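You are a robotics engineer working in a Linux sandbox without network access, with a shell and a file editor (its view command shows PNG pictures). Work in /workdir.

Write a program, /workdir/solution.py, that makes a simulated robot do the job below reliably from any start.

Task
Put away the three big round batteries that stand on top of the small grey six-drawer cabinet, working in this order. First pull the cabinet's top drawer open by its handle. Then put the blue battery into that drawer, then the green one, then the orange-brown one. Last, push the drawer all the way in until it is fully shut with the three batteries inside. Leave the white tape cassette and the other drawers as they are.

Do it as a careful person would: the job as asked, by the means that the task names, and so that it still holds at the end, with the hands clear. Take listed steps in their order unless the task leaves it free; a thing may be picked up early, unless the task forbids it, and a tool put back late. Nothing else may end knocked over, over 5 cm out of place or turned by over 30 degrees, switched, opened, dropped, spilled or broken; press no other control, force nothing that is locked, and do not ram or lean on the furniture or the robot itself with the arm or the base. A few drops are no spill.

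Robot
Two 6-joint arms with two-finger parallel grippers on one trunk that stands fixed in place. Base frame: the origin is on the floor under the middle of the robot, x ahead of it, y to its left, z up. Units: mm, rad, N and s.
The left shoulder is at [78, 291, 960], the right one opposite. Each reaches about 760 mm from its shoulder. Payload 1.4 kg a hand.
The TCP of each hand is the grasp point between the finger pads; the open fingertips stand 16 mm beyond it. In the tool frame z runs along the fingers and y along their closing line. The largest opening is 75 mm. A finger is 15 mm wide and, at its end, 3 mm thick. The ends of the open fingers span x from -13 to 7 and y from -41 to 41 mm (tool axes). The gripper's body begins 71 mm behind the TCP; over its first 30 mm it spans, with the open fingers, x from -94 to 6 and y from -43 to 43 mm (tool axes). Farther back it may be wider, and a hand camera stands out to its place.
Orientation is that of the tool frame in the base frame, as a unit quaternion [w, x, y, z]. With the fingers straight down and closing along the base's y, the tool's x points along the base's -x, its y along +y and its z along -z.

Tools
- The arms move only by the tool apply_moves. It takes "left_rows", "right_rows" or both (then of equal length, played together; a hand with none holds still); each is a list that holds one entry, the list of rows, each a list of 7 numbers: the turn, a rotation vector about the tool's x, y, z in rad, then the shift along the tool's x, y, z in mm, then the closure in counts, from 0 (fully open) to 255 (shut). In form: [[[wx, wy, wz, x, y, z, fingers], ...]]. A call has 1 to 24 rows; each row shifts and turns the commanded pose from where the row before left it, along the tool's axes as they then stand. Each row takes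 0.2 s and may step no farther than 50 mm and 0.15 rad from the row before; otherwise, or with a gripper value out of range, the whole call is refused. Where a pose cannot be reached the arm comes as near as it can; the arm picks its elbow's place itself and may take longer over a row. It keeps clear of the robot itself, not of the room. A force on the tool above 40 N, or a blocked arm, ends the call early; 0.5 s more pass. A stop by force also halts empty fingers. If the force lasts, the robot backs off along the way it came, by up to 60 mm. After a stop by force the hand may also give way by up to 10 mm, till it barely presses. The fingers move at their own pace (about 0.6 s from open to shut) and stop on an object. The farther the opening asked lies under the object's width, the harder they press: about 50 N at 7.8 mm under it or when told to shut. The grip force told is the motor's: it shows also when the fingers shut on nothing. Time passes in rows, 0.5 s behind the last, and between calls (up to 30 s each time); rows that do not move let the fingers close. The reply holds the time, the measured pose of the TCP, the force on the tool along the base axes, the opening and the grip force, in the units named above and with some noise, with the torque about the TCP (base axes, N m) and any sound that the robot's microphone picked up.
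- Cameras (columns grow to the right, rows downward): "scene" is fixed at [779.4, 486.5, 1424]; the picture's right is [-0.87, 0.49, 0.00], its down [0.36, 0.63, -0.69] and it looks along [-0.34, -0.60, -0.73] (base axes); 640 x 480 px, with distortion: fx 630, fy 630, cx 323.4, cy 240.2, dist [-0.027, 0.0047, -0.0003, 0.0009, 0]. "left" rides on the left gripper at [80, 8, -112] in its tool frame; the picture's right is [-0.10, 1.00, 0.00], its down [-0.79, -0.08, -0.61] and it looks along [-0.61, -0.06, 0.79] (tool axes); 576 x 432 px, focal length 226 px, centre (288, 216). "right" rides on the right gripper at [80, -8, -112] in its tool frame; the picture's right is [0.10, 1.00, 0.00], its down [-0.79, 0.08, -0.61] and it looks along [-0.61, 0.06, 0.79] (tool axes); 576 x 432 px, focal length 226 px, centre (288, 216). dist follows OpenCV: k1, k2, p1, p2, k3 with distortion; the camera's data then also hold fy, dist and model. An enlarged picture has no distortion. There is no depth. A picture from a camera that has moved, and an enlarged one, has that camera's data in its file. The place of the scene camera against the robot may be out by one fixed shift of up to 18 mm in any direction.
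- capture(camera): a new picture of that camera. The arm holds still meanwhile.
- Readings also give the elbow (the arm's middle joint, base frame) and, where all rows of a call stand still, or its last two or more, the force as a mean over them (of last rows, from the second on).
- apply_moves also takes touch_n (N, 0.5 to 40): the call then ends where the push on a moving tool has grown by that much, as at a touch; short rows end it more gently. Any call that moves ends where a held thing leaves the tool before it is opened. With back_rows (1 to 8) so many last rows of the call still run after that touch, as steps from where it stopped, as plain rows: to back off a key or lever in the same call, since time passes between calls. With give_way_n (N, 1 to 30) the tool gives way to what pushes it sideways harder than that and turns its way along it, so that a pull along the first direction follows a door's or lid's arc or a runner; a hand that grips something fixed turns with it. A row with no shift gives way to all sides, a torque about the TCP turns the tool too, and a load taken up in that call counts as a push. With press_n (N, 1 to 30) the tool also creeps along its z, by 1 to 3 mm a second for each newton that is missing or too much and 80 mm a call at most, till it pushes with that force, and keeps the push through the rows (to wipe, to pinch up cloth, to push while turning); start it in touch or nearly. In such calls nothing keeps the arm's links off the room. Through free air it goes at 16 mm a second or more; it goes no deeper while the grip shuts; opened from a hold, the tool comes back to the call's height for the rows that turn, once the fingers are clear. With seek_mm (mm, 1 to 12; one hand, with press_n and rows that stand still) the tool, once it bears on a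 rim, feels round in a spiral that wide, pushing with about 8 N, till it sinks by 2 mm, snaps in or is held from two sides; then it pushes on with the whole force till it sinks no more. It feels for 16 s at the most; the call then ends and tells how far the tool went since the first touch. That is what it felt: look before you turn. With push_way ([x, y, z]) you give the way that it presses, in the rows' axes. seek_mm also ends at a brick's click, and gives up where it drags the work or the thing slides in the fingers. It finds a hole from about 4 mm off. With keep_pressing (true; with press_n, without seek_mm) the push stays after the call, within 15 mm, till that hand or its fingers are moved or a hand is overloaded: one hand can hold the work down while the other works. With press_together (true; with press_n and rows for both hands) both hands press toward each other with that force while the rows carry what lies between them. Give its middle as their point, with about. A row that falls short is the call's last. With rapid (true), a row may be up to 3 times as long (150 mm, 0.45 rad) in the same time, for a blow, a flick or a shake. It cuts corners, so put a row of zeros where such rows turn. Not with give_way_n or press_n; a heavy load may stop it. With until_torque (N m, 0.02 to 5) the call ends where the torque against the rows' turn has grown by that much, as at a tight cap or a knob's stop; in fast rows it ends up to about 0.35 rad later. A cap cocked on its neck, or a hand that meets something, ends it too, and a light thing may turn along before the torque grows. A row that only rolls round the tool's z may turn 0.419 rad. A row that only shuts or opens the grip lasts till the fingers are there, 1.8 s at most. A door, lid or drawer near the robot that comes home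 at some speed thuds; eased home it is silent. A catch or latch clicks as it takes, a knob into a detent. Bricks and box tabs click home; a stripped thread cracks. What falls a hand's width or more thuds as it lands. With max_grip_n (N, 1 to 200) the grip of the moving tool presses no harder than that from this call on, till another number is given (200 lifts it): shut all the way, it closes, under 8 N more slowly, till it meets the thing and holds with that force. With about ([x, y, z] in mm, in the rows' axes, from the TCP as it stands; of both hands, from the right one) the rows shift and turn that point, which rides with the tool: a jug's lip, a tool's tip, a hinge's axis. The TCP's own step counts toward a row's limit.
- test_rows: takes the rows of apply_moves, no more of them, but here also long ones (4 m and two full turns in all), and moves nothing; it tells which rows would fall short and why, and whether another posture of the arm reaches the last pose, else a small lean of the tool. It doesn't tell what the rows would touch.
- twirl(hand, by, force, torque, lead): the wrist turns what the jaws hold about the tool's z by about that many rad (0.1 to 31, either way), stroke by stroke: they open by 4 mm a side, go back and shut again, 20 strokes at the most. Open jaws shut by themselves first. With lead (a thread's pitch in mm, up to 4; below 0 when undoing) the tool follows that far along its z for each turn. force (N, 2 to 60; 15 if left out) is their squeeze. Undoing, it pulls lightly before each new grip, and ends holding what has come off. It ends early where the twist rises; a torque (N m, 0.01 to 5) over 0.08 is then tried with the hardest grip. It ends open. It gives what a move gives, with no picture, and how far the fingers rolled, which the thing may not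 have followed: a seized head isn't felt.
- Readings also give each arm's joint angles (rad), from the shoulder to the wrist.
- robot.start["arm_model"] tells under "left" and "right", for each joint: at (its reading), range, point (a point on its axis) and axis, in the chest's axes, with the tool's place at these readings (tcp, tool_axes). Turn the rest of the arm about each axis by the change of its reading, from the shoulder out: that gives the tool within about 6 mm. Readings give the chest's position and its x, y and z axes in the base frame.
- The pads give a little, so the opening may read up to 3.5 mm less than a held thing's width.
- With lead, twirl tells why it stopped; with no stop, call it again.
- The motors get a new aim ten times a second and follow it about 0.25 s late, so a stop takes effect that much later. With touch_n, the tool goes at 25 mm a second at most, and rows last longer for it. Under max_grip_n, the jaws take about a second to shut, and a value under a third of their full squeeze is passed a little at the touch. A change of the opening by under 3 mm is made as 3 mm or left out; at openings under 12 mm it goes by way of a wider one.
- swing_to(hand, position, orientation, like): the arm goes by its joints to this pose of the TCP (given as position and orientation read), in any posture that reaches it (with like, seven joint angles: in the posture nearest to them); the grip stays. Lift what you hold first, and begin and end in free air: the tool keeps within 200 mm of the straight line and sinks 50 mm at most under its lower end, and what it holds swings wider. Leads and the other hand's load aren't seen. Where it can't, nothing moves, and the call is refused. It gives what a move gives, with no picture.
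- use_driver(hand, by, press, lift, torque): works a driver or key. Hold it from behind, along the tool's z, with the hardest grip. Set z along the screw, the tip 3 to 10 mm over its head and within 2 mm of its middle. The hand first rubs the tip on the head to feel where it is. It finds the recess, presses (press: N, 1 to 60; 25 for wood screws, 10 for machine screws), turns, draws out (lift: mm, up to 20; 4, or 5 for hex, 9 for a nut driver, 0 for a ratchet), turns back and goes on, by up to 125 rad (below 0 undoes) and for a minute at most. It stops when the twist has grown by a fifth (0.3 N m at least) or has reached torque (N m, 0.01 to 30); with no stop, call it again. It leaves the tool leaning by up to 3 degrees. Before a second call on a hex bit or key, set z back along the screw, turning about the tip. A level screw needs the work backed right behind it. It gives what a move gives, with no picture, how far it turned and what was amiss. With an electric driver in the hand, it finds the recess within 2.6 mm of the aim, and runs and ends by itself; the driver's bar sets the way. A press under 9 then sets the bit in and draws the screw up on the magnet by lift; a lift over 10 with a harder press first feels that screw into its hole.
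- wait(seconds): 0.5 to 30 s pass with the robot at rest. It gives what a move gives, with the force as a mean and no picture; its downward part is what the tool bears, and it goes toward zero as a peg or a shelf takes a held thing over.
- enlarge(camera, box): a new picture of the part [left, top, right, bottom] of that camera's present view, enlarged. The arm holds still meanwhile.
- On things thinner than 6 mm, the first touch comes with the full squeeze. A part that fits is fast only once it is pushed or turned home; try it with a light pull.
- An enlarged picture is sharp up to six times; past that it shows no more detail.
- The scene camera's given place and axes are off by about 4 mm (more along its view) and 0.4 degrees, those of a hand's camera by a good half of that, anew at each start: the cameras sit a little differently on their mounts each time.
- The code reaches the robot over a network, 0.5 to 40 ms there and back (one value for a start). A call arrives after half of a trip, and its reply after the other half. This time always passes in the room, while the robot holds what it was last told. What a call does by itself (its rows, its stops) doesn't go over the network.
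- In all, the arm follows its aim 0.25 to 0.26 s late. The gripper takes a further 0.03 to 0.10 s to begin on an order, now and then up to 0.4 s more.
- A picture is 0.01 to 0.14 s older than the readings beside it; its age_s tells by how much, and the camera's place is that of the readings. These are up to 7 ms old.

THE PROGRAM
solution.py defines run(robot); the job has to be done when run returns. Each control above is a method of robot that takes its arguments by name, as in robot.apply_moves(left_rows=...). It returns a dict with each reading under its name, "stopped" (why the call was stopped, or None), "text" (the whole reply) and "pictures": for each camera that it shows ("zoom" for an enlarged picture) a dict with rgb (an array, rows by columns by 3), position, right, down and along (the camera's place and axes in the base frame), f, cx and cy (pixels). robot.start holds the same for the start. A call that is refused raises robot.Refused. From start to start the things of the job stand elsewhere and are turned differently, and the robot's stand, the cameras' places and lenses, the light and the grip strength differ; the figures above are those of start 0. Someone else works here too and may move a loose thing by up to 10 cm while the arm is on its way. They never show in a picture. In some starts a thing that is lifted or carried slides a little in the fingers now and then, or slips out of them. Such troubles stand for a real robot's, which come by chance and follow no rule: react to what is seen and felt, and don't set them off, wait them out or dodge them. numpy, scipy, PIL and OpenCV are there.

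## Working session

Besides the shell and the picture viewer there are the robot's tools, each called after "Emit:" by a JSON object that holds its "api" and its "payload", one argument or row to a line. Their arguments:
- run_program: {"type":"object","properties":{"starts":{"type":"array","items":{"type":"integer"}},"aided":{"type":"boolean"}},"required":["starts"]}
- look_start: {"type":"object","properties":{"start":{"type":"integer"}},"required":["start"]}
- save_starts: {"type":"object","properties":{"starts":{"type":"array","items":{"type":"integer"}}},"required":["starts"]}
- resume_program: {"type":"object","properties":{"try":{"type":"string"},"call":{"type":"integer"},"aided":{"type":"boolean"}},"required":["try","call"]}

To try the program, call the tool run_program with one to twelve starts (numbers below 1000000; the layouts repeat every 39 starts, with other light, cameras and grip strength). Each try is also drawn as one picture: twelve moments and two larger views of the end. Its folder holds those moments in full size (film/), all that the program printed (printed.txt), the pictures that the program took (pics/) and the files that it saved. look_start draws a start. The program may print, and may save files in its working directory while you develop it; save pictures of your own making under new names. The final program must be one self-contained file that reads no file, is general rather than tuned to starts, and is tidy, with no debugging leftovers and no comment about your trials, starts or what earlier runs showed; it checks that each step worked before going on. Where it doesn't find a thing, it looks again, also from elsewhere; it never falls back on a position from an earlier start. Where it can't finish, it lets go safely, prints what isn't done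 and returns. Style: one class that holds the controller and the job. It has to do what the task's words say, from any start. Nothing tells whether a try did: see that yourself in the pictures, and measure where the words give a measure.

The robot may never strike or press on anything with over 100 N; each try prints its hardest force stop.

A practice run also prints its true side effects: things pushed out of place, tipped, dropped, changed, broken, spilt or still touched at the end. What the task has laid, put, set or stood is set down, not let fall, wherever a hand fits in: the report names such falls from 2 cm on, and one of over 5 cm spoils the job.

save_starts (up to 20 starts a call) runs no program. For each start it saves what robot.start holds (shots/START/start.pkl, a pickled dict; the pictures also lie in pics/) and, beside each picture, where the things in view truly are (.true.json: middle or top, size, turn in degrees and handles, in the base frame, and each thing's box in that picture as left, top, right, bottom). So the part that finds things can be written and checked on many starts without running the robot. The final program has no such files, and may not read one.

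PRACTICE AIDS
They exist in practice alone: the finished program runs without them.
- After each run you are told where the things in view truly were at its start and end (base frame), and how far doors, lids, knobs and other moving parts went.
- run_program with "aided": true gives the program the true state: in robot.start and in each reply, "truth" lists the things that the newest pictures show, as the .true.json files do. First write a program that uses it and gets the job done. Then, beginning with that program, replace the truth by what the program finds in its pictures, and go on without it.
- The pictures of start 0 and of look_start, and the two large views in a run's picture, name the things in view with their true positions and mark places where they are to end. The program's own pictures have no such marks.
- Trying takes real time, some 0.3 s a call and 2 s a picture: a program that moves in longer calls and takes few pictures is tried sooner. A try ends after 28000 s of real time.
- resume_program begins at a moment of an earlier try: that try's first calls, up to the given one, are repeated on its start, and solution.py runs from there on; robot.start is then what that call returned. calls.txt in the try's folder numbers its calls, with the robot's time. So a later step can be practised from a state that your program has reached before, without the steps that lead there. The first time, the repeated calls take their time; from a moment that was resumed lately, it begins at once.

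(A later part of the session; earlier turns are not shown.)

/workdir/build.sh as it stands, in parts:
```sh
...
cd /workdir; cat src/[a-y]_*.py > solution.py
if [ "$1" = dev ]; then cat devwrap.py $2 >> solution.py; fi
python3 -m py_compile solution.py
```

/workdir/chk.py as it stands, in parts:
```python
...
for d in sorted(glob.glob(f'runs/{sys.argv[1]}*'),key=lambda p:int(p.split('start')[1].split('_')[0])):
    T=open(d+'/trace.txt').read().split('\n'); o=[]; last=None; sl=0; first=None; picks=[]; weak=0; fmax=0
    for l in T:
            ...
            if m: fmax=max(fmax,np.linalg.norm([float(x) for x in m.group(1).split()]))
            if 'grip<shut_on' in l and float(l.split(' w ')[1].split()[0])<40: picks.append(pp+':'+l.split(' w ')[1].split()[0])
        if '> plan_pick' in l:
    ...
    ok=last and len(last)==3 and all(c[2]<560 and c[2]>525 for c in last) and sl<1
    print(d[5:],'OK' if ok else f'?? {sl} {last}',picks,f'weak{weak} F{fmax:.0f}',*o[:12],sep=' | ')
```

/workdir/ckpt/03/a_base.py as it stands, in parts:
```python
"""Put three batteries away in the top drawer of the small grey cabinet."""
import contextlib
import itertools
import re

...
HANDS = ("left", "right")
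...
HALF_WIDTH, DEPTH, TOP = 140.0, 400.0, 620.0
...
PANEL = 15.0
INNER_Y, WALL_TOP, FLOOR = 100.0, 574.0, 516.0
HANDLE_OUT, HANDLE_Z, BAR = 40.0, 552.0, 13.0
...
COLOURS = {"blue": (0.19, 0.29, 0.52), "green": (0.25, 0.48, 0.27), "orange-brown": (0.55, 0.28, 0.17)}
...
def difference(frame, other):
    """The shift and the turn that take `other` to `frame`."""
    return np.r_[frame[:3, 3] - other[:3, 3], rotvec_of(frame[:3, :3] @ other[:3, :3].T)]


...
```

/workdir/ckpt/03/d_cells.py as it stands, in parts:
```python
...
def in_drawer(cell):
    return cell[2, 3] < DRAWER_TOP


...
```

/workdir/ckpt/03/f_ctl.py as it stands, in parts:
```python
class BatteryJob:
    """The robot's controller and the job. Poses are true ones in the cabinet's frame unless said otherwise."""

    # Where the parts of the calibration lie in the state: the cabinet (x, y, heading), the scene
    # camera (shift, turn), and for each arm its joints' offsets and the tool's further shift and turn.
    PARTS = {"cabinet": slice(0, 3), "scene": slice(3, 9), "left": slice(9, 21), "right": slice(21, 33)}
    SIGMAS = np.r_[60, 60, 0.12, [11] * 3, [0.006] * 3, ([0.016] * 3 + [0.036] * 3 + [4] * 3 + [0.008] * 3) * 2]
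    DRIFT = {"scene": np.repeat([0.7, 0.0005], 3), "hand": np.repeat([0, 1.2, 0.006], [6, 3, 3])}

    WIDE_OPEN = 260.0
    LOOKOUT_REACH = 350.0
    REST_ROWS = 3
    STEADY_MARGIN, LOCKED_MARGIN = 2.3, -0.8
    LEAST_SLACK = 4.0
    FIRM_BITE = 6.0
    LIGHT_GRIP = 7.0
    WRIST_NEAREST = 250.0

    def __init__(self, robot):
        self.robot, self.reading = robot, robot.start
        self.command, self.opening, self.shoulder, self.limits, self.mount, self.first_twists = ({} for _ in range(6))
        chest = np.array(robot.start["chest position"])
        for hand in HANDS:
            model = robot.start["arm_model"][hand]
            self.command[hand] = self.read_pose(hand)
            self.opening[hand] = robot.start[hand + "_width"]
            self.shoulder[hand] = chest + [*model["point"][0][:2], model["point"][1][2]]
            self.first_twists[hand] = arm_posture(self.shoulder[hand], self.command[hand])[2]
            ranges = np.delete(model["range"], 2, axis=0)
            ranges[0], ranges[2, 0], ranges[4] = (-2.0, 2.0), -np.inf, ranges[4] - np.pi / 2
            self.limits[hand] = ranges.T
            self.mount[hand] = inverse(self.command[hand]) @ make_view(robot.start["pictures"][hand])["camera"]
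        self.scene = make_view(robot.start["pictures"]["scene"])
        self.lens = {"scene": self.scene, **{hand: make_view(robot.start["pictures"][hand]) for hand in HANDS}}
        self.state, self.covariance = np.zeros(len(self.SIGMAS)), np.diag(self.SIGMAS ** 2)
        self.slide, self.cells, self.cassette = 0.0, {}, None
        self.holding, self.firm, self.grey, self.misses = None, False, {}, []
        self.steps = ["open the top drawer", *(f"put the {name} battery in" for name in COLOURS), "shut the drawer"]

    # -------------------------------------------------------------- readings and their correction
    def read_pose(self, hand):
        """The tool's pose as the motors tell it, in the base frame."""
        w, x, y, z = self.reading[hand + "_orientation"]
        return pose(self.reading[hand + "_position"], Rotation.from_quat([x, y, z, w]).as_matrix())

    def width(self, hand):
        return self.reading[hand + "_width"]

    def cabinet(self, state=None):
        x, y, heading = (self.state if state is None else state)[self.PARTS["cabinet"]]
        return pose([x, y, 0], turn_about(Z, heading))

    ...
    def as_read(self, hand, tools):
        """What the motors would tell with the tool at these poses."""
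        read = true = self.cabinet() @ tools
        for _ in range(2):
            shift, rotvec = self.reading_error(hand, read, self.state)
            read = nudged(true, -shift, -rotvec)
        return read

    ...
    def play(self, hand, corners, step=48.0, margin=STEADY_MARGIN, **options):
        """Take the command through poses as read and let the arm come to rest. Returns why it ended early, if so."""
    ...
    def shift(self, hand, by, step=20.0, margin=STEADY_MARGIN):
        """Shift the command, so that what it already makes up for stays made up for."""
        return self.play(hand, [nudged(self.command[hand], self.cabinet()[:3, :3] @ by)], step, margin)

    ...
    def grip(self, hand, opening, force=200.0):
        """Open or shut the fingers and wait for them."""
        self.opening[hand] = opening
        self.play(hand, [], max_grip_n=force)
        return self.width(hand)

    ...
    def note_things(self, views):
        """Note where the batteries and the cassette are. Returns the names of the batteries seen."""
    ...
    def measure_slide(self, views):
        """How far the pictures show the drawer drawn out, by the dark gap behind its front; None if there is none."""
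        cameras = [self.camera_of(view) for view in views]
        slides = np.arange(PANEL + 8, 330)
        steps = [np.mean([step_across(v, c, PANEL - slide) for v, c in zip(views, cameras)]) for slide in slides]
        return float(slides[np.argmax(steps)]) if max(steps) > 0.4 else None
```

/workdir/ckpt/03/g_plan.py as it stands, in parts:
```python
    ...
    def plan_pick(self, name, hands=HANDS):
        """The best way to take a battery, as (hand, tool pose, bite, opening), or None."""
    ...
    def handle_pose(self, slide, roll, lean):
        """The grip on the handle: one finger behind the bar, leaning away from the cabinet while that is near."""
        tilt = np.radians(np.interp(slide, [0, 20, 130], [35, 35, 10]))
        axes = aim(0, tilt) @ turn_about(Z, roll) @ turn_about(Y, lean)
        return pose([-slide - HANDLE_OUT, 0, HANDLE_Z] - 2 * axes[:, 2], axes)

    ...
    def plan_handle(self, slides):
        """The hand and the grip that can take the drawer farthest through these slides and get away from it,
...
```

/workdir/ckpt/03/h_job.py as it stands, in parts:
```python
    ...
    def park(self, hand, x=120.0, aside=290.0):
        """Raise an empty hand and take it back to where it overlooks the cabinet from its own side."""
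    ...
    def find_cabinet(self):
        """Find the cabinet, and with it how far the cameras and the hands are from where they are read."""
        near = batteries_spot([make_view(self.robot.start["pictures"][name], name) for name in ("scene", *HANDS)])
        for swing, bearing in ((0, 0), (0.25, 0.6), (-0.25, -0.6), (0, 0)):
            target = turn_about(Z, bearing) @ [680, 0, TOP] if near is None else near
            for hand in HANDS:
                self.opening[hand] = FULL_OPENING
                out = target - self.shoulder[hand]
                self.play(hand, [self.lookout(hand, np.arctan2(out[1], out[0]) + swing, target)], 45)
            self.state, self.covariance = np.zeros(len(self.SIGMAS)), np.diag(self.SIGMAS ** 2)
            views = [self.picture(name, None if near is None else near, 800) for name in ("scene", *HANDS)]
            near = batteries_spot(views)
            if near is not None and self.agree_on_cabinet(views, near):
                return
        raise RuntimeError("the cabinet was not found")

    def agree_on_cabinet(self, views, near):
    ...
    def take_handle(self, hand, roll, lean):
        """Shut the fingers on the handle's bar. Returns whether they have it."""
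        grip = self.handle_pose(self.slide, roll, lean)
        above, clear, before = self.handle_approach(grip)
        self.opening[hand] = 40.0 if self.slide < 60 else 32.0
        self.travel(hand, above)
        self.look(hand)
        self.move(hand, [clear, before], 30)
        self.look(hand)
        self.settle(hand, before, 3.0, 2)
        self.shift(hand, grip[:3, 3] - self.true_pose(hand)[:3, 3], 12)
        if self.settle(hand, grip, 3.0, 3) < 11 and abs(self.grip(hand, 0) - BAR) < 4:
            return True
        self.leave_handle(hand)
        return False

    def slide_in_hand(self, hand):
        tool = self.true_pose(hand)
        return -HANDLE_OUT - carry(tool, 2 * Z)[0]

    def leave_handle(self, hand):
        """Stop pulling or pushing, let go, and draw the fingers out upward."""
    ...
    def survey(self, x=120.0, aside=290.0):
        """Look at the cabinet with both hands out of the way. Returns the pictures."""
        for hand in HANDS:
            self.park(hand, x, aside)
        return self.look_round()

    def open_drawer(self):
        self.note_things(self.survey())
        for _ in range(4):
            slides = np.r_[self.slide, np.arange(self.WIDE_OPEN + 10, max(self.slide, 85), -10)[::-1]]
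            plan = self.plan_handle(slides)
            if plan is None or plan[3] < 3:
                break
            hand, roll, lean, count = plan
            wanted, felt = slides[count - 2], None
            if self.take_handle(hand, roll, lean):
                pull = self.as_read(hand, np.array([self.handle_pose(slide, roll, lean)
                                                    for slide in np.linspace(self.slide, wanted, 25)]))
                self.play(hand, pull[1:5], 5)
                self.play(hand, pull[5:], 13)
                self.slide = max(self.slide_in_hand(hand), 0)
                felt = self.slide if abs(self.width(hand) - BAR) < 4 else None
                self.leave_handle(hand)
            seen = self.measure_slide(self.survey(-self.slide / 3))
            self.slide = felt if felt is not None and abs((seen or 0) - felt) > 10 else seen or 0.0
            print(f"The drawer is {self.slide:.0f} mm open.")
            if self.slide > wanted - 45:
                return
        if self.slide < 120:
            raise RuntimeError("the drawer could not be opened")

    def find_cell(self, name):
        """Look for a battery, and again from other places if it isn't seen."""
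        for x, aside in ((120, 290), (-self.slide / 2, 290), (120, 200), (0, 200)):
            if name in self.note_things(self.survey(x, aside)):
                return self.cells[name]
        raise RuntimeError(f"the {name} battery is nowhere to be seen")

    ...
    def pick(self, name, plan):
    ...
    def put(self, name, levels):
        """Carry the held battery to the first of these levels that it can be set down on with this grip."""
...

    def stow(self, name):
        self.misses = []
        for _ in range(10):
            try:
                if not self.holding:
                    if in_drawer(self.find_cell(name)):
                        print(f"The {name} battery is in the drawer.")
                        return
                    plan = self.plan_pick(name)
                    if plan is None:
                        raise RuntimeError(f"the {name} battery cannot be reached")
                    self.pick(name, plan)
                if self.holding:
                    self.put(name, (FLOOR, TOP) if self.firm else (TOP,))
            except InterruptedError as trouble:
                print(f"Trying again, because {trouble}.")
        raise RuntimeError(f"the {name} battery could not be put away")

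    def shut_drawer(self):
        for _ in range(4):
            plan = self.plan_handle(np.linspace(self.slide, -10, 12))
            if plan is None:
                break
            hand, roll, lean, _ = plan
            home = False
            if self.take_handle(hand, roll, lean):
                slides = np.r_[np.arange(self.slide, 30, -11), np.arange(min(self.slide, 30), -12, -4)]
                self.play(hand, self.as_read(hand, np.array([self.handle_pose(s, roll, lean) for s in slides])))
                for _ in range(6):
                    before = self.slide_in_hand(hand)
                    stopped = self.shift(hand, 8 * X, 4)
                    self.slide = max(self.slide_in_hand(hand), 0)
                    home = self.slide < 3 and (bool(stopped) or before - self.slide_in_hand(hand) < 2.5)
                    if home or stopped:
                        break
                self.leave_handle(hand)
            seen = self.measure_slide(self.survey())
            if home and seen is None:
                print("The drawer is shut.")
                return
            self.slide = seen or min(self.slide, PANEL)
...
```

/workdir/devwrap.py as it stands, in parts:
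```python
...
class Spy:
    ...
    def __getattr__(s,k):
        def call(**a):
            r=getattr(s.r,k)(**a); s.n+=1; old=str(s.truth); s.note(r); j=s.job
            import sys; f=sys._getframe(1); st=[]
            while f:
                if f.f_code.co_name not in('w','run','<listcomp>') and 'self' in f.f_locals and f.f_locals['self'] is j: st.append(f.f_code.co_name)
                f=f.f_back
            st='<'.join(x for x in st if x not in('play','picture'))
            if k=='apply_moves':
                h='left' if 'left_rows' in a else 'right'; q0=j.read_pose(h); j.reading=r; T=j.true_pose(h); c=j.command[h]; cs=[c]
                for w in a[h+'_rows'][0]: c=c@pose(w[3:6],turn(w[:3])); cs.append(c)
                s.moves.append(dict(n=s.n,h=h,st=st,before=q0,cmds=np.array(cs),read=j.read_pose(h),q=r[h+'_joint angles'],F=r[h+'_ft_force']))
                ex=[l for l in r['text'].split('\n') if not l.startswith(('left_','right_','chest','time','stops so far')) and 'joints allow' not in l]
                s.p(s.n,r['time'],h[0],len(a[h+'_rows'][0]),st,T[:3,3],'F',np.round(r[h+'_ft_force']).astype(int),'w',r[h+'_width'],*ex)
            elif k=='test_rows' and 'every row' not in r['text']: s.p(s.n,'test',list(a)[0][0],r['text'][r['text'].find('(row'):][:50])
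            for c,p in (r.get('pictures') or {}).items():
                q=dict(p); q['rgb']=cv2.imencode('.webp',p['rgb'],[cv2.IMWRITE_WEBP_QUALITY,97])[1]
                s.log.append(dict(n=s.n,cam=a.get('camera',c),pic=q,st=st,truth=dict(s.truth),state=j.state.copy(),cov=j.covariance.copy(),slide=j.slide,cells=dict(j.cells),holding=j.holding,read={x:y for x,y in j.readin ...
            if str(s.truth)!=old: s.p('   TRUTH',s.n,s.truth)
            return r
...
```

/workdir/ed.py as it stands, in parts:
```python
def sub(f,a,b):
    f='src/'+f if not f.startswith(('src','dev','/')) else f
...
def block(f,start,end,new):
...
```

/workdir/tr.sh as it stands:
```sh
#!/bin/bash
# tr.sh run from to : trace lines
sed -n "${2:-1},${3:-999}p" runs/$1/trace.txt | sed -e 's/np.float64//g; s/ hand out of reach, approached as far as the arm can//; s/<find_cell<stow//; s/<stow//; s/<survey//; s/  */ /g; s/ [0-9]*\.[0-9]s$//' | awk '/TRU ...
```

```bash
cd /workdir && python3 - <<'EOF'
from ed import *
block('h_job.py','    def open_drawer(self):','    def find_cell(',
'''    def unlatch(self, hand):
        """Pull harder step by step, steering the force along the runners. Returns whether the catch has let go."""
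        step = np.array([-28.0, 0, -7])
        for _ in range(14):
            if self.slide_in_hand(hand) > self.CATCH_RANGE or self.shift(hand, step, 3):
                break
            force = self.reading[hand + "_ft_force"] @ self.cabinet()[:3, :3]
            step = np.r_[-9, np.clip(0.45 * force[1:], -7, 7)]
        return self.slide_in_hand(hand) > self.CATCH_RANGE

    def open_drawer(self):
        """Pull the drawer out as far as an arm can. Returns whether it is seen to be open wide enough."""
        self.note_things(self.survey())
        slides = np.r_[self.slide, np.arange(self.WIDE_OPEN + 10, max(self.slide, 85), -10)[::-1]]
        plan = self.plan_handle(slides)
        if plan is None or plan[3] < 3:
            return self.slide > self.OPEN_ENOUGH
        hand, roll, lean, count = plan
        wanted, felt = slides[count - 2], None
        if self.take_handle(hand, roll, lean):
            if self.unlatch(hand):
                slides = np.linspace(min(self.slide_in_hand(hand) + 35, wanted), wanted, 20)
                self.play(hand, self.as_read(hand, np.array([self.handle_pose(s, roll, lean) for s in slides])), 13)
            self.slide = max(self.slide_in_hand(hand), 0)
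            felt = self.slide if abs(self.width(hand) - BAR) < 4 and self.slide > self.CATCH_RANGE else None
            self.leave_handle(hand)
        seen = self.measure_slide(self.survey(-self.slide / 3))
        self.slide = felt if felt is not None and abs((seen or 0) - felt) > 10 else seen or 0.0
        return self.slide > max(wanted - 45, self.OPEN_ENOUGH)

''')
block('h_job.py','    def stow(self, name):',None,
'''    def stow(self, name):
        """Bring a battery a step nearer to its place. Returns whether it is seen to be in the drawer."""
        if not self.holding:
            if in_drawer(self.find_cell(name)):
                return True
            plan = self.plan_pick(name)
            if plan is None:
                raise InterruptedError(f"the {name} battery cannot be reached")
            self.pick(name, plan)
        if self.holding:
            self.put(name, (FLOOR, TOP) if self.firm else (TOP,))
        return False

    def shut_drawer(self):
        """Push the drawer home. Returns whether it was felt to stop there and is seen to be shut."""
        for hand in HANDS:
            self.park(hand)
        plan, home = self.plan_handle(np.linspace(self.slide, -10, 12)), False
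        if plan is not None and self.take_handle(*plan[:3]):
            hand, roll, lean, _ = plan
            slides = np.r_[np.arange(self.slide, 30, -11), np.arange(min(self.slide, 30), -12, -4)]
            self.play(hand, self.as_read(hand, np.array([self.handle_pose(s, roll, lean) for s in slides])))
            for _ in range(6):
                before = self.slide_in_hand(hand)
                stopped = self.shift(hand, 8 * X, 4)
                self.slide = max(self.slide_in_hand(hand), 0)
                home = self.slide < 3 and (bool(stopped) or before - self.slide_in_hand(hand) < 2.5)
                if home or stopped:
                    break
            self.leave_handle(hand)
        seen = self.measure_slide(self.survey())
        self.slide = seen or min(self.slide, PANEL)
        return home and seen is None

    def withdraw(self):
        """Lower what is held till it bears, let go, and take the hands clear."""
        if self.holding:
            hand = self.holding[0]
            for _ in range(20):
                if self.shift(hand, -10 * Z, 5) or difference(self.read_pose(hand), self.command[hand])[2] > 12:
                    break
            self.grip(hand, self.width(hand) + 15)
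        for hand in HANDS:
            with contextlib.suppress(InterruptedError, self.robot.Refused):
                self.park(hand)

    def persist(self, attempt, tries):
        """Repeat an attempt till it tells that its step is done. Returns whether it is."""
        self.misses = []
        for _ in range(tries):
            try:
                if attempt():
                    return True
            except (InterruptedError, self.robot.Refused) as trouble:
                print(f"An attempt was broken off: {trouble}.")
        return False

    def run(self):
        if not self.find_cabinet():
            print("The cabinet was not found. Nothing is done.")
            return
        steps = [("open the top drawer", self.open_drawer, 5),
                 *((f"put the {name} battery in", functools.partial(self.stow, name), 12) for name in COLOURS),
                 ("shut the drawer", self.shut_drawer, 4)]
        for index, (step, attempt, tries) in enumerate(steps):
            if not self.persist(attempt, tries):
                self.withdraw()
                print(f"Not done: {'; '.join(step[0] for step in steps[index:])}.")
                return
            print(f"Done: {step}.")


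def run(robot):
    BatteryJob(robot).run()
''')
sub('h_job.py','''                return
        raise RuntimeError("the cabinet was not found")''','''                return True
        return False''')
sub('h_job.py','''"""Find the cabinet, and with it how far the cameras and the hands are from where they are read."""''','''"""Find the cabinet, and with it the errors of the cameras and the hands. Returns whether it was found."""''')
sub('h_job.py','raise RuntimeError(f"the {name} battery is nowhere','raise InterruptedError(f"the {name} battery is nowhere')
sub('a_base.py','import contextlib\n','import contextlib\nimport functools\n')
sub('f_ctl.py','    WIDE_OPEN = 260.0\n','    CATCH_RANGE, OPEN_ENOUGH, WIDE_OPEN = 22.0, 120.0, 260.0\n')
sub('f_ctl.py','''        self.steps = ["open the top drawer", *(f"put the {name} battery in" for name in COLOURS), "shut the drawer"]\n''','')
sub('devwrap.py',"not in('w','run','<listcomp>')","not in('w','run','persist','<listcomp>')")
sub('/workdir/chk.py',"            if 'grip<shut_on' in l","            if 'shift<unlatch' in l: catch.append(abs(np.array([float(x) for x in m.group(1).split()]))[:2]); \n            if 'grip<shut_on' in l")
sub('/workdir/chk.py',"weak=0; fmax=0","weak=0; fmax=0; catch=[[0,0]]")
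sub('/workdir/chk.py',"f'weak{weak} F{fmax:.0f}'","f'weak{weak} F{fmax:.0f} catch{np.linalg.norm(catch,axis=1).max():.0f}/{len(catch)-1}'")
EOF
./build.sh dev
```

```text
(no output)
```

Emit:
{"api": "run_program", "payload": {
  "starts": [19,13,14,17,20,21,22,23],
  "aided": true
}}

```text
start 19: the program ran to its end; ended at 153 s after 144 calls; force stops 2, the hardest at 40 N; side effects: test cell is still touched; picture: runs/035_start19/film.png
truly, at the start (base frame, mm): top manuals cabinet drawer middle [698.0, -20.0, 537.0], slid to 0.0 (shut 0.0, open 315.0); d cell middle [757.0, -75.0, 650.0], turned -73.0 degrees; d cell middle [664.0, -126.0, 650.0], turned -136.0 degrees; d cell middle [662.0, -45.0, 650.0], turned -52.0 degrees; dehumidifier power button middle [612.0, -465.0, 920.0], slid to -0.0 (shut 0.0, open 4.0)
truly, at the end (base frame, mm): top manuals cabinet drawer middle [451.0, -20.0, 537.0], slid to 246.3 (shut 0.0, open 315.0); d cell middle [757.0, -75.0, 650.0], turned -73.0 degrees; top manuals cabinet drawer inside top [525.0, -20.0, 516.0], turned -90.0 degrees; d cell middle [656.0, -138.0, 650.0], turned -109.0 degrees; d cell middle [662.0, -45.0, 650.0], turned -52.0 degrees; new label tape cassette middle [830.0, -20.0, 630.0], turned 90.0 degrees; second manuals cabinet drawer middle [698.0, -20.0, 441.0], slid to 0.0 (shut 0.0, open 315.0); dehumidifier cord middle [881.0, -300.0, 684.0]; dehumidifier plug middle [956.0, -230.0, 800.0], turned -90.0 degrees; furnace service switch middle [475.0, 548.0, 780.0], turned to 50.0 degrees (shut 0.0, open 50.0); third manuals cabinet drawer middle [698.0, -20.0, 345.0], slid to 0.0 (shut 0.0, open 315.0); furnace burner door middle [298.0, 593.0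, 1160.0], turned to 0.0 degrees (shut 0.0, open 100.0); fourth manuals cabinet drawer middle [698.0, -20.0, 249.0], slid to 0.0 (shut 0.0, open 315.0)
truly, parts that move: top manuals cabinet drawer slides from 0 (shut) to 315 (open) mm: 0 at the start, 0 to 246.3 on the way, 246.3 at the end; dehumidifier power button slides from 0 (shut) to 4 (open) mm: -0 at the start, -0 to -0 on the way, -0 at the end; furnace burner door turns from 0 (shut) to 100 (open) degrees: 0 at the start, 0 to 0 on the way, 0 at the end; second manuals cabinet drawer slides from 0 (shut) to 315 (open) mm: 0 at the start, 0 to 0 on the way, 0 at the end; third manuals cabinet drawer slides from 0 (shut) to 315 (open) mm: 0 at the start, 0 to 0 on the way, 0 at the end; fourth manuals cabinet drawer slides from 0 (shut) to 315 (open) mm: 0 at the start, 0 to 0 on the way, 0 at the end; fifth manuals cabinet drawer slides from 0 (shut) to 315 (open) mm: 0 at the start, 0 to 0 on the way, 0 at the end; furnace service switch turns from 0 (shut) to 50 (open) degrees: 50 at the start, 50 to 50 on the way, 50 at the end
Done: open the top drawer.
An attempt was broken off: the right arm was stopped: stopped in row 4 (right hand): the arm was blocked; the commanded pose is now the measured one.
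An attempt was broken off: the right arm was stopped: stopped in row 3 (right hand): the force on the tool passed its limit at 40 N (the readings are from after the stop); the commanded pose is now the measured one.
An attempt was broken off: the right arm was stopped: stopped in row 1 (right hand): the arm was blocked (hand on something outside); the commanded pose is now the measured one.
An attempt was broken off: the right arm was stopped: stopped in row 1 (right hand): the arm was blocked (hand on something outside); the commanded pose is now the measured one.
An attempt was broken off: the right arm was stopped: stopped in row 1 (right hand): the arm was blocked (hand on something outside); the commanded pose is now the measured one.
An attempt was broken off: the right arm was stopped: stopped in row 1 (right hand): the arm was blocked (hand on something outside); the commanded pose is now the measured one.
An attempt was broken off: the right arm was stopped: stopped in row 1 (right hand): the arm was blocked (hand on something outside); the commanded pose is now the measured one.
An attempt was broken off: the right arm was stopped: stopped in row 1 (right hand): the arm was blocked (hand on something outside); the commanded pose is now the measured one.
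An attempt was broken off: the right arm was stopped: stopped in row 1 (right hand): the arm was blocked (hand on something outside); the commanded pose is now the measured one.
An attempt was broken off: the right arm was stopped: stopped in row 1 (right hand): the arm was blocked (hand on something outside); the commanded pose is now the measured one.
An attempt was broken off: the right arm was stopped: stopped in row 1 (right hand): the arm was blocked (hand on something outside); the commanded pose is now the measured one.
Not done: put the blue battery in; put the green battery in; put the orange-brown battery in; shut the drawer.

start 13: the program ran to its end; ended at 214 s after 173 calls; force stops 0; side effects: none; picture: runs/035_start13/film.png
truly, at the start (base frame, mm): top manuals cabinet drawer middle [648.0, -70.0, 537.0], slid to 0.0 (shut 0.0, open 315.0); d cell middle [583.0, -67.0, 650.0], turned 24.0 degrees; d cell middle [676.0, -18.0, 650.0], turned 117.0 degrees; d cell middle [605.0, 37.0, 650.0], turned 141.0 degrees
truly, at the end (base frame, mm): top manuals cabinet drawer middle [648.0, -70.0, 537.0], slid to 0.0 (shut 0.0, open 315.0); d cell middle [684.0, -85.0, 545.0], turned 149.0 degrees; d cell middle [623.0, -117.0, 545.0], turned 53.0 degrees; dehumidifier power button middle [562.0, -515.0, 920.0], slid to -0.0 (shut 0.0, open 4.0); furnace service switch middle [425.0, 498.0, 780.0], turned to 50.0 degrees (shut 0.0, open 50.0); furnace burner door middle [248.0, 543.0, 1160.0], turned to 0.0 degrees (shut 0.0, open 100.0)
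truly, parts that move: top manuals cabinet drawer slides from 0 (shut) to 315 (open) mm: 0 at the start, 0 to 219.3 on the way, 0 at the end; second manuals cabinet drawer slides from 0 (shut) to 315 (open) mm: 0 at the start, 0 to 0 on the way, 0 at the end; third manuals cabinet drawer slides from 0 (shut) to 315 (open) mm: 0 at the start, 0 to 0 on the way, 0 at the end; fourth manuals cabinet drawer slides from 0 (shut) to 315 (open) mm: 0 at the start, 0 to 0 on the way, 0 at the end; fifth manuals cabinet drawer slides from 0 (shut) to 315 (open) mm: 0 at the start, 0 to 0 on the way, 0 at the end; furnace service switch turns from 0 (shut) to 50 (open) degrees: 50 at the start, 50 to 50 on the way, 50 at the end; furnace burner door turns from 0 (shut) to 100 (open) degrees: 0 at the start, 0 to 0 on the way, 0 at the end; dehumidifier power button slides from 0 (shut) to 4 (open) mm: -0 at the start, -0 to -0 on the way, -0 at the end
Done: open the top drawer.
Done: put the blue battery in.
Done: put the green battery in.
Done: put the orange-brown battery in.
Done: shut the drawer.

start 14: the program ran to its end; ended at 209 s after 165 calls; force stops 0; side effects: none; picture: runs/035_start14/film.png
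truly, at the start (base frame, mm): top manuals cabinet drawer middle [698.0, -20.0, 537.0], slid to 0.0 (shut 0.0, open 315.0); d cell middle [656.0, 47.0, 650.0], turned 128.0 degrees; d cell middle [685.0, -100.0, 650.0], turned 28.0 degrees; d cell middle [612.0, -48.0, 650.0], turned 149.0 degrees; dehumidifier power button middle [612.0, -465.0, 920.0], slid to -0.0 (shut 0.0, open 4.0); furnace service switch middle [475.0, 548.0, 780.0], turned to 50.0 degrees (shut 0.0, open 50.0)
truly, at the end (base frame, mm): top manuals cabinet drawer middle [698.0, -20.0, 537.0], slid to 0.0 (shut 0.0, open 315.0); d cell middle [771.0, -66.0, 545.0], turned 118.0 degrees; d cell middle [689.0, -45.0, 545.0], turned 112.0 degrees; d cell middle [731.0, 39.0, 545.0], turned -144.0 degrees; dehumidifier power button middle [612.0, -465.0, 920.0], slid to -0.0 (shut 0.0, open 4.0); furnace service switch middle [475.0, 548.0, 780.0], turned to 50.0 degrees (shut 0.0, open 50.0); furnace burner door middle [298.0, 593.0, 1160.0], turned to 0.0 degrees (shut 0.0, open 100.0); humidity dial middle [605.0, -670.0, 912.0], turned to 70.0 degrees (shut 0.0, open 140.0)
truly, parts that move: top manuals cabinet drawer slides from 0 (shut) to 315 (open) mm: 0 at the start, 0 to 244.5 on the way, 0 at the end; dehumidifier power button slides from 0 (shut) to 4 (open) mm: -0 at the start, -0 to -0 on the way, -0 at the end; furnace service switch turns from 0 (shut) to 50 (open) degrees: 50 at the start, 50 to 50 on the way, 50 at the end; furnace burner door turns from 0 (shut) to 100 (open) degrees: 0 at the start, 0 to 0 on the way, 0 at the end; second manuals cabinet drawer slides from 0 (shut) to 315 (open) mm: 0 at the start, 0 to 0 on the way, 0 at the end; third manuals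 cabinet drawer slides from 0 (shut) to 315 (open) mm: 0 at the start, 0 to 0 on the way, 0 at the end; fourth manuals cabinet drawer slides from 0 (shut) to 315 (open) mm: 0 at the start, 0 to 0 on the way, 0 at the end; fifth manuals cabinet drawer slides from 0 (shut) to 315 (open) mm: 0 at the start, 0 to 0 on the way, 0 at the end
Done: open the top drawer.
Done: put the blue battery in.
Done: put the green battery in.
Done: put the orange-brown battery in.
Done: shut the drawer.

start 17: the program ran to its end; ended at 210 s after 167 calls; force stops 0; side effects: none; picture: runs/035_start17/film.png
truly, at the start (base frame, mm): top manuals cabinet drawer middle [698.0, -20.0, 537.0], slid to 0.0 (shut 0.0, open 315.0); d cell middle [609.0, -74.0, 650.0], turned -66.0 degrees; d cell middle [732.0, -100.0, 650.0], turned 74.0 degrees; d cell middle [624.0, 51.0, 650.0], turned 23.0 degrees; dehumidifier power button middle [612.0, -465.0, 920.0], slid to -0.0 (shut 0.0, open 4.0)
truly, at the end (base frame, mm): top manuals cabinet drawer middle [698.0, -20.0, 537.0], slid to 0.0 (shut 0.0, open 315.0); d cell middle [748.0, -72.0, 545.0], turned -7.0 degrees; d cell middle [782.0, -6.0, 545.0], turned 41.0 degrees; d cell middle [718.0, 16.0, 545.0], turned -24.0 degrees; furnace burner door middle [298.0, 593.0, 1160.0], turned to 0.0 degrees (shut 0.0, open 100.0)
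truly, parts that move: top manuals cabinet drawer slides from 0 (shut) to 315 (open) mm: 0 at the start, 0 to 244.1 on the way, 0 at the end; dehumidifier power button slides from 0 (shut) to 4 (open) mm: -0 at the start, -0 to -0 on the way, -0 at the end; furnace burner door turns from 0 (shut) to 100 (open) degrees: 0 at the start, 0 to 0 on the way, 0 at the end; second manuals cabinet drawer slides from 0 (shut) to 315 (open) mm: 0 at the start, 0 to 0 on the way, 0 at the end; third manuals cabinet drawer slides from 0 (shut) to 315 (open) mm: 0 at the start, 0 to 0 on the way, 0 at the end; fourth manuals cabinet drawer slides from 0 (shut) to 315 (open) mm: 0 at the start, 0 to 0 on the way, 0 at the end; fifth manuals cabinet drawer slides from 0 (shut) to 315 (open) mm: 0 at the start, 0 to 0 on the way, 0 at the end; furnace service switch turns from 0 (shut) to 50 (open) degrees: 50 at the start, 50 to 50 on the way, 50 at the end
Done: open the top drawer.
Done: put the blue battery in.
Done: put the green battery in.
Done: put the orange-brown battery in.
Done: shut the drawer.

start 20: the program ran to its end; ended at 235 s after 194 calls; force stops 0; side effects: none; picture: runs/035_start20/film.png
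truly, at the start (base frame, mm): top manuals cabinet drawer middle [648.0, -70.0, 537.0], slid to 0.0 (shut 0.0, open 315.0); d cell middle [671.0, -103.0, 650.0], turned 98.0 degrees; d cell middle [721.0, -44.0, 650.0], turned 35.0 degrees; d cell middle [594.0, -40.0, 650.0], turned -30.0 degrees; dehumidifier power button middle [562.0, -515.0, 920.0], slid to -0.0 (shut 0.0, open 4.0)
truly, at the end (base frame, mm): top manuals cabinet drawer middle [648.0, -70.0, 537.0], slid to 0.0 (shut 0.0, open 315.0); d cell middle [682.0, -101.0, 545.0], turned 176.0 degrees; d cell middle [699.0, -10.0, 545.0], turned 73.0 degrees; d cell middle [629.0, -28.0, 545.0], turned -34.0 degrees; dehumidifier power button middle [562.0, -515.0, 920.0], slid to -0.0 (shut 0.0, open 4.0); furnace service switch middle [425.0, 498.0, 780.0], turned to 50.0 degrees (shut 0.0, open 50.0); furnace burner door middle [248.0, 543.0, 1160.0], turned to 0.0 degrees (shut 0.0, open 100.0)
truly, parts that move: top manuals cabinet drawer slides from 0 (shut) to 315 (open) mm: 0 at the start, 0 to 216.5 on the way, 0 at the end; dehumidifier power button slides from 0 (shut) to 4 (open) mm: -0 at the start, -0 to -0 on the way, -0 at the end; furnace service switch turns from 0 (shut) to 50 (open) degrees: 50 at the start, 50 to 50 on the way, 50 at the end; second manuals cabinet drawer slides from 0 (shut) to 315 (open) mm: 0 at the start, 0 to 0 on the way, 0 at the end; third manuals cabinet drawer slides from 0 (shut) to 315 (open) mm: 0 at the start, 0 to 0 on the way, 0 at the end; fourth manuals cabinet drawer slides from 0 (shut) to 315 (open) mm: 0 at the start, 0 to 0 on the way, 0 at the end; fifth manuals cabinet drawer slides from 0 (shut) to 315 (open) mm: 0 at the start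, 0 to 0 on the way, 0 at the end; furnace burner door turns from 0 (shut) to 100 (open) degrees: 0 at the start, 0 to 0 on the way, 0 at the end
Done: open the top drawer.
Done: put the blue battery in.
Done: put the green battery in.
Done: put the orange-brown battery in.
Done: shut the drawer.

start 21: the program ran to its end; ended at 231 s after 176 calls; force stops 0; side effects: none; picture: runs/035_start21/film.png
truly, at the start (base frame, mm): top manuals cabinet drawer middle [698.0, -20.0, 537.0], slid to 0.0 (shut 0.0, open 315.0); d cell middle [647.0, -122.0, 650.0], turned -38.0 degrees; d cell middle [655.0, -34.0, 650.0], turned 165.0 degrees; d cell middle [727.0, 96.0, 650.0], turned 65.0 degrees; dehumidifier power button middle [612.0, -465.0, 920.0], slid to -0.0 (shut 0.0, open 4.0)
truly, at the end (base frame, mm): top manuals cabinet drawer middle [698.0, -20.0, 537.0], slid to 0.0 (shut 0.0, open 315.0); d cell middle [785.0, -59.0, 545.0], turned -58.0 degrees; d cell middle [753.0, 24.0, 545.0], turned -168.0 degrees; d cell middle [684.0, -13.0, 545.0], turned 3.0 degrees; dehumidifier power button middle [612.0, -465.0, 920.0], slid to -0.0 (shut 0.0, open 4.0); humidity dial middle [605.0, -670.0, 912.0], turned to 70.0 degrees (shut 0.0, open 140.0); furnace burner door middle [298.0, 593.0, 1160.0], turned to 0.0 degrees (shut 0.0, open 100.0)
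truly, parts that move: top manuals cabinet drawer slides from 0 (shut) to 315 (open) mm: 0 at the start, 0 to 240 on the way, 0 at the end; dehumidifier power button slides from 0 (shut) to 4 (open) mm: -0 at the start, -0 to -0 on the way, -0 at the end; second manuals cabinet drawer slides from 0 (shut) to 315 (open) mm: 0 at the start, 0 to 0 on the way, 0 at the end; third manuals cabinet drawer slides from 0 (shut) to 315 (open) mm: 0 at the start, 0 to 0 on the way, 0 at the end; furnace burner door turns from 0 (shut) to 100 (open) degrees: 0 at the start, 0 to 0 on the way, 0 at the end; fourth manuals cabinet drawer slides from 0 (shut) to 315 (open) mm: 0 at the start, 0 to 0 on the way, 0 at the end; fifth manuals cabinet drawer slides from 0 (shut) to 315 (open) mm: 0 at the start, 0 to 0 on the way, 0 at the end; furnace service switch turns from 0 (shut) to 50 (open) degrees: 50 at the start, 50 to 50 on the way, 50 at the end
Done: open the top drawer.
Done: put the blue battery in.
Done: put the green battery in.
Done: put the orange-brown battery in.
Done: shut the drawer.

start 22: the program ran to its end; ended at 209 s after 170 calls; force stops 0; side effects: none; picture: runs/035_start22/film.png
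truly, at the start (base frame, mm): top manuals cabinet drawer middle [648.0, -20.0, 537.0], slid to 0.0 (shut 0.0, open 315.0); d cell middle [559.0, -60.0, 650.0], turned 110.0 degrees; d cell middle [732.0, -142.0, 650.0], turned 28.0 degrees; d cell middle [655.0, -39.0, 650.0], turned 114.0 degrees; dehumidifier power button middle [562.0, -465.0, 920.0], slid to -0.0 (shut 0.0, open 4.0); furnace service switch middle [425.0, 548.0, 780.0], turned to 50.0 degrees (shut 0.0, open 50.0)
truly, at the end (base frame, mm): top manuals cabinet drawer middle [648.0, -20.0, 537.0], slid to 0.0 (shut 0.0, open 315.0); d cell middle [666.0, -75.0, 545.0], turned 169.0 degrees; d cell middle [765.0, 44.0, 545.0], turned 50.0 degrees; d cell middle [679.0, -22.0, 545.0], turned 164.0 degrees; dehumidifier power button middle [562.0, -465.0, 920.0], slid to -0.0 (shut 0.0, open 4.0); furnace service switch middle [425.0, 548.0, 780.0], turned to 50.0 degrees (shut 0.0, open 50.0); furnace burner door middle [248.0, 593.0, 1160.0], turned to 0.0 degrees (shut 0.0, open 100.0)
truly, parts that move: top manuals cabinet drawer slides from 0 (shut) to 315 (open) mm: 0 at the start, 0 to 214.6 on the way, 0 at the end; dehumidifier power button slides from 0 (shut) to 4 (open) mm: -0 at the start, -0 to -0 on the way, -0 at the end; furnace service switch turns from 0 (shut) to 50 (open) degrees: 50 at the start, 50 to 50 on the way, 50 at the end; furnace burner door turns from 0 (shut) to 100 (open) degrees: 0 at the start, 0 to 0 on the way, 0 at the end; second manuals cabinet drawer slides from 0 (shut) to 315 (open) mm: 0 at the start, 0 to 0 on the way, 0 at the end; third manuals cabinet drawer slides from 0 (shut) to 315 (open) mm: 0 at the start, 0 to 0 on the way, 0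 at the end; humidity dial turns from 0 (shut) to 140 (open) degrees: 70 at the start, 70 to 70 on the way, 70 at the end; fourth manuals cabinet drawer slides from 0 (shut) to 315 (open) mm: 0 at the start, 0 to 0 on the way, 0 at the end
Done: open the top drawer.
Done: put the blue battery in.
Done: put the green battery in.
Done: put the orange-brown battery in.
Done: shut the drawer.

start 23: the program ran to its end; ended at 229 s after 192 calls; force stops 0; side effects: none; picture: runs/035_start23/film.png
truly, at the start (base frame, mm): top manuals cabinet drawer middle [648.0, -20.0, 537.0], slid to 0.0 (shut 0.0, open 315.0); d cell middle [705.0, -108.0, 650.0], turned 66.0 degrees; d cell middle [629.0, -57.0, 650.0], turned 39.0 degrees; d cell middle [721.0, 73.0, 650.0], turned -125.0 degrees; dehumidifier power button middle [562.0, -465.0, 920.0], slid to -0.0 (shut 0.0, open 4.0)
truly, at the end (base frame, mm): top manuals cabinet drawer middle [648.0, -20.0, 537.0], slid to 0.0 (shut 0.0, open 315.0); d cell middle [662.0, -49.0, 531.0], turned -125.0 degrees; top manuals cabinet drawer inside top [721.0, -20.0, 516.0], turned -90.0 degrees; d cell middle [706.0, -78.0, 545.0], turned -152.0 degrees; humidity dial middle [555.0, -670.0, 912.0], turned to 70.0 degrees (shut 0.0, open 140.0); furnace burner door middle [248.0, 593.0, 1160.0], turned to 0.0 degrees (shut 0.0, open 100.0)
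truly, parts that move: top manuals cabinet drawer slides from 0 (shut) to 315 (open) mm: 0 at the start, 0 to 214.7 on the way, 0 at the end; dehumidifier power button slides from 0 (shut) to 4 (open) mm: -0 at the start, -0 to -0 on the way, -0 at the end; second manuals cabinet drawer slides from 0 (shut) to 315 (open) mm: 0 at the start, 0 to 0 on the way, 0 at the end; third manuals cabinet drawer slides from 0 (shut) to 315 (open) mm: 0 at the start, 0 to 0 on the way, 0 at the end; fourth manuals cabinet drawer slides from 0 (shut) to 315 (open) mm: 0 at the start, 0 to 0 on the way, 0 at the end; fifth manuals cabinet drawer slides from 0 (shut) to 315 (open) mm: 0 at the start, 0 to 0 on the way, 0 at the end; furnace service switch turns from 0 (shut) to 50 (open) degrees: 50 at the start, 50 to 50 on the way, 50 at the end; furnace burner door turns from 0 (shut) to 100 (open) degrees: 0 at the start, 0 to 0 on the way, 0 at the end
Done: open the top drawer.
Done: put the blue battery in.
Done: put the green battery in.
Done: put the orange-brown battery in.
Done: shut the drawer.
```

```bash
cd /workdir && python3 chk.py 035 | cut -c1-420; W=190 ./tr.sh 035_start19 | grep -vE "calibrate|park|travel" | sed -n 12,90p
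```

```text
035_start13 | OK | ['r32:32.0', 'r59n:32.0', 'l38:32.0'] | weak0 F15 catch15/4
035_start14 | OK | ['l54:30.4', 'r54:31.2', 'r38:32.1'] | weak1 F19 catch17/4
035_start17 | OK | ['r32:32.1', 'r59b10:31.7', 'l38:32.3'] | weak1 F22 catch11/3
035_start19 | ?? 246.3 [(177, -55, 650, 0), (76, -118, 650, 0), (82, -25, 650, 0)] | [] | weak0 F256 catch22/5 | 57:close_look False | 57:close_look False | 64:close_look False | 64:close_look False | 64:close_look False | 64:close_look False | 64:close_look False | 64:close_look False | 64:close_look False | 64:close_look False | 64:close_look False | 64:close_look False
035_start20 | OK | ['r49:31.6', 'r63b11S:31.6', 'r32:32.2'] | weak1 F22 catch21/5 | 115:g moved (190, 27, 650)->(208, 34, 675)
035_start21 | OK | ['r38:32.2', 'r49:32.0', 'l63b10:32.2'] | weak1 F26 catch24/5
035_start22 | OK | ['r25:32.3', 'r59:30.9', 'r49:32.6'] | weak1 F22 catch21/5
035_start23 | OK | ['r54:30.1', 'r32:30.1', 'l63b10:30.8'] | weak1 F18 catch17/4 | 103:g moved (99, -37, 650)->(82, -87, 650) | 158:b tilt (-82, -29, 531, 90)
23 29.9 r 13 shift<unlatch<open_drawer [-43.6 -0.2 553.9] F [17 5 -8] w 11.5
24 31.9 r 7 shift<unlatch<open_drawer [-44.3 0.2 554. ] F [19 4 -9] w 11.5
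25 33.8 r 7 shift<unlatch<open_drawer [-45.5 0.6 554. ] F [22 2 -9] w 11.5
26 35.8 r 7 shift<unlatch<open_drawer [-51.4 0.4 553.7] F [20 1 -6] w 11.5
27 37.7 r 7 shift<unlatch<open_drawer [-76.9 1.1 552.5] F [ 4 -2 2] w 11.5
28 43.0 r 24 open_drawer [-290.5 1.5 552.4] F [ 3 2 -2] w 11.5
29 43.8 r 1 open_drawer [-290.5 1.5 552.4] F [ 3 1 -1] w 11.5
30 45.1 r 4 leave_handle<open_drawer [-290.2 1.5 552.3] F [ 1 -1 0] w 11.5
31 46.7 r 4 grip<leave_handle<open_drawer [-290.9 0.3 552.4] F [ 0 0 -2] w 29.5
32 48.6 r 7 shift<leave_handle<open_drawer [-297.8 -12.1 598.3] F [ 0 2 -3] w 29.5
33 50.1 r 5 shift<leave_handle<open_drawer [-292.7 -7.5 639.2] F [ 0 1 -2] w 29.5
34 52.3 r 8 shift<leave_handle<open_drawer [-214.7 -15. 746.5] F [ 0 1 -2] w 29.5
 > measure_slide 246.0
 > note_things b[177.8 -54.9 650. ] g[ 83.9 -106.3 649.9] o[ 81.8 -25.5 649.9] cass [252. 0.6 640. ]
 > plan_pick right [131.3 -81.4 677.7] az 30 tilt 68 bite -39 open 58 room -0 lim [ 9. 30.9]
49 65.5 r 4 move<hover<pick [111.3 -92.7 746.8] F [-4 -1 3] w 58.0
 > note_things b[173.7 -58.4 650. ] g[ 85.7 -105.8 650.9] o[ 83.4 -23.4 650.6] cass [252. 0.6 640. ]
 > close_look True [107.8 -94.4 742.3] az 30 tilt 67 s [-2.4 1.5 -1.7]
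 > plan_pick right [126.9 -88.3 677.8] az 33 tilt 68 bite -41 open 75 room -0 lim [ 9.9 34.4]
53 68.2 r 7 move<pick_stretched<pick [115.6 -90.5 709.9] F [-6 -1 3] w 74.9
54 73.1 r 22 shift<pick_stretched<pick [155.9 -81.2 713.3] F [2 1 0] w 74.9
 > close_look True [147.8 -82.1 710.5] az 32 tilt 70 s [-8.7 0.8 -0. ]
57 77.6 r 7 bend_wrist<lower_by_sight<pick_stretched<pick [132.7 -83.8 682.2] F [-3 -2 0] w 74.9
 > close_look False [147.3 -81.1 701.1] az 32 tilt 67 s [-2.4 1.5 -1.7]
 > close_look False [147.3 -80.8 701.2] az 32 tilt 67 s [-2.4 1.5 -1.7]
 > close_look True [144.4 -80.8 702.9] az 32 tilt 67 s [-5.2 1.4 -0.1]
64 87.3 r 7 bend_wrist<lower_by_sight<pick_stretched<pick [130.3 -84.2 679.7] F [ 1 2 -1] w 74.9
 > close_look False [133. -83.9 678. ] az 32 tilt 62 s [-2.4 1.5 -1.7]
 > close_look False [133. -83.9 678. ] az 32 tilt 62 s [-2.4 1.5 -1.7]
 > close_look False [132.9 -83.9 677.9] az 32 tilt 62 s [-2.4 1.5 -1.7]
 > close_look False [132.9 -83.8 677.9] az 32 tilt 62 s [-2.4 1.5 -1.7]
 > close_look False [132.8 -83.8 677.8] az 32 tilt 62 s [-2.4 1.5 -1.7]
 > close_look False [132.8 -83.8 677.8] az 32 tilt 62 s [-2.4 1.5 -1.7]
 > close_look False [132.7 -83.8 677.8] az 32 tilt 62 s [-2.4 1.5 -1.7]
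 > close_look False [132.7 -83.7 677.7] az 32 tilt 62 s [-2.4 1.5 -1.7]
 > close_look False [132.7 -83.7 677.7] az 32 tilt 62 s [-2.4 1.5 -1.7]
 > close_look False [132.6 -83.7 677.7] az 32 tilt 62 s [-2.4 1.5 -1.7]
85 116.6 r 14 bend_wrist<pick_stretched<pick [183.1 -65.2 799.6] F [5 1 8] w 74.9
 TRUTH 85 {'slide': 246.3, 'cells': [(177, -55, 650, 0), (91, -104, 653, 11), (82, -25, 650, 0)]}
86 121.0 r 24 shift<pick_stretched<pick [193.7 -63.3 865.6] F [10 3 0] w 74.9 stopped in row 20 (right hand): the force on the tool passed its limit at 40 N (the readings are from after the 
 TRUTH 86 {'slide': 246.3, 'cells': [(177, -55, 650, 0), (74, -113, 650, 0), (82, -25, 650, 0)]}
87 test r (row 1: joint 3 at its end (1 is at the shoulder);
88 test r (row 1: joint 3 at its end (1 is at the shoulder);
89 test r (row 1: joint 3 at its end (1 is at the shoulder);
90 test r (row 1: the arm is stretched; short by 58.0 mm and
91 test r (row 1: the arm is stretched; short by 127.0 mm an
 TRUTH 94 {'slide': 246.3, 'cells': [(177, -55, 650, 0), (75, -113, 650, 2), (82, -25, 650, 0)]}
 TRUTH 95 {'slide': 246.3, 'cells': [(177, -55, 650, 0), (76, -114, 650, 2), (82, -25, 650, 0)]}
 TRUTH 96 {'slide': 246.3, 'cells': [(177, -55, 650, 0), (77, -117, 650, 1), (82, -25, 650, 0)]}
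 TRUTH 97 {'slide': 246.3, 'cells': [(177, -55, 650, 0), (78, -117, 650, 1), (82, -25, 650, 0)]}
 TRUTH 99 {'slide': 246.3, 'cells': [(177, -55, 650, 0), (77, -117, 650, 1), (82, -25, 650, 0)]}
 TRUTH 104 {'slide': 246.3, 'cells': [(177, -55, 650, 0), (77, -117, 650, 0), (82, -25, 650, 0)]}
 TRUTH 127 {'slide': 246.3, 'cells': [(177, -55, 650, 0), (77, -118, 650, 0), (82, -25, 650, 0)]}
 TRUTH 141 {'slide': 246.3, 'cells': [(177, -55, 650, 0), (76, -118, 650, 0), (82, -25, 650, 0)]}
```

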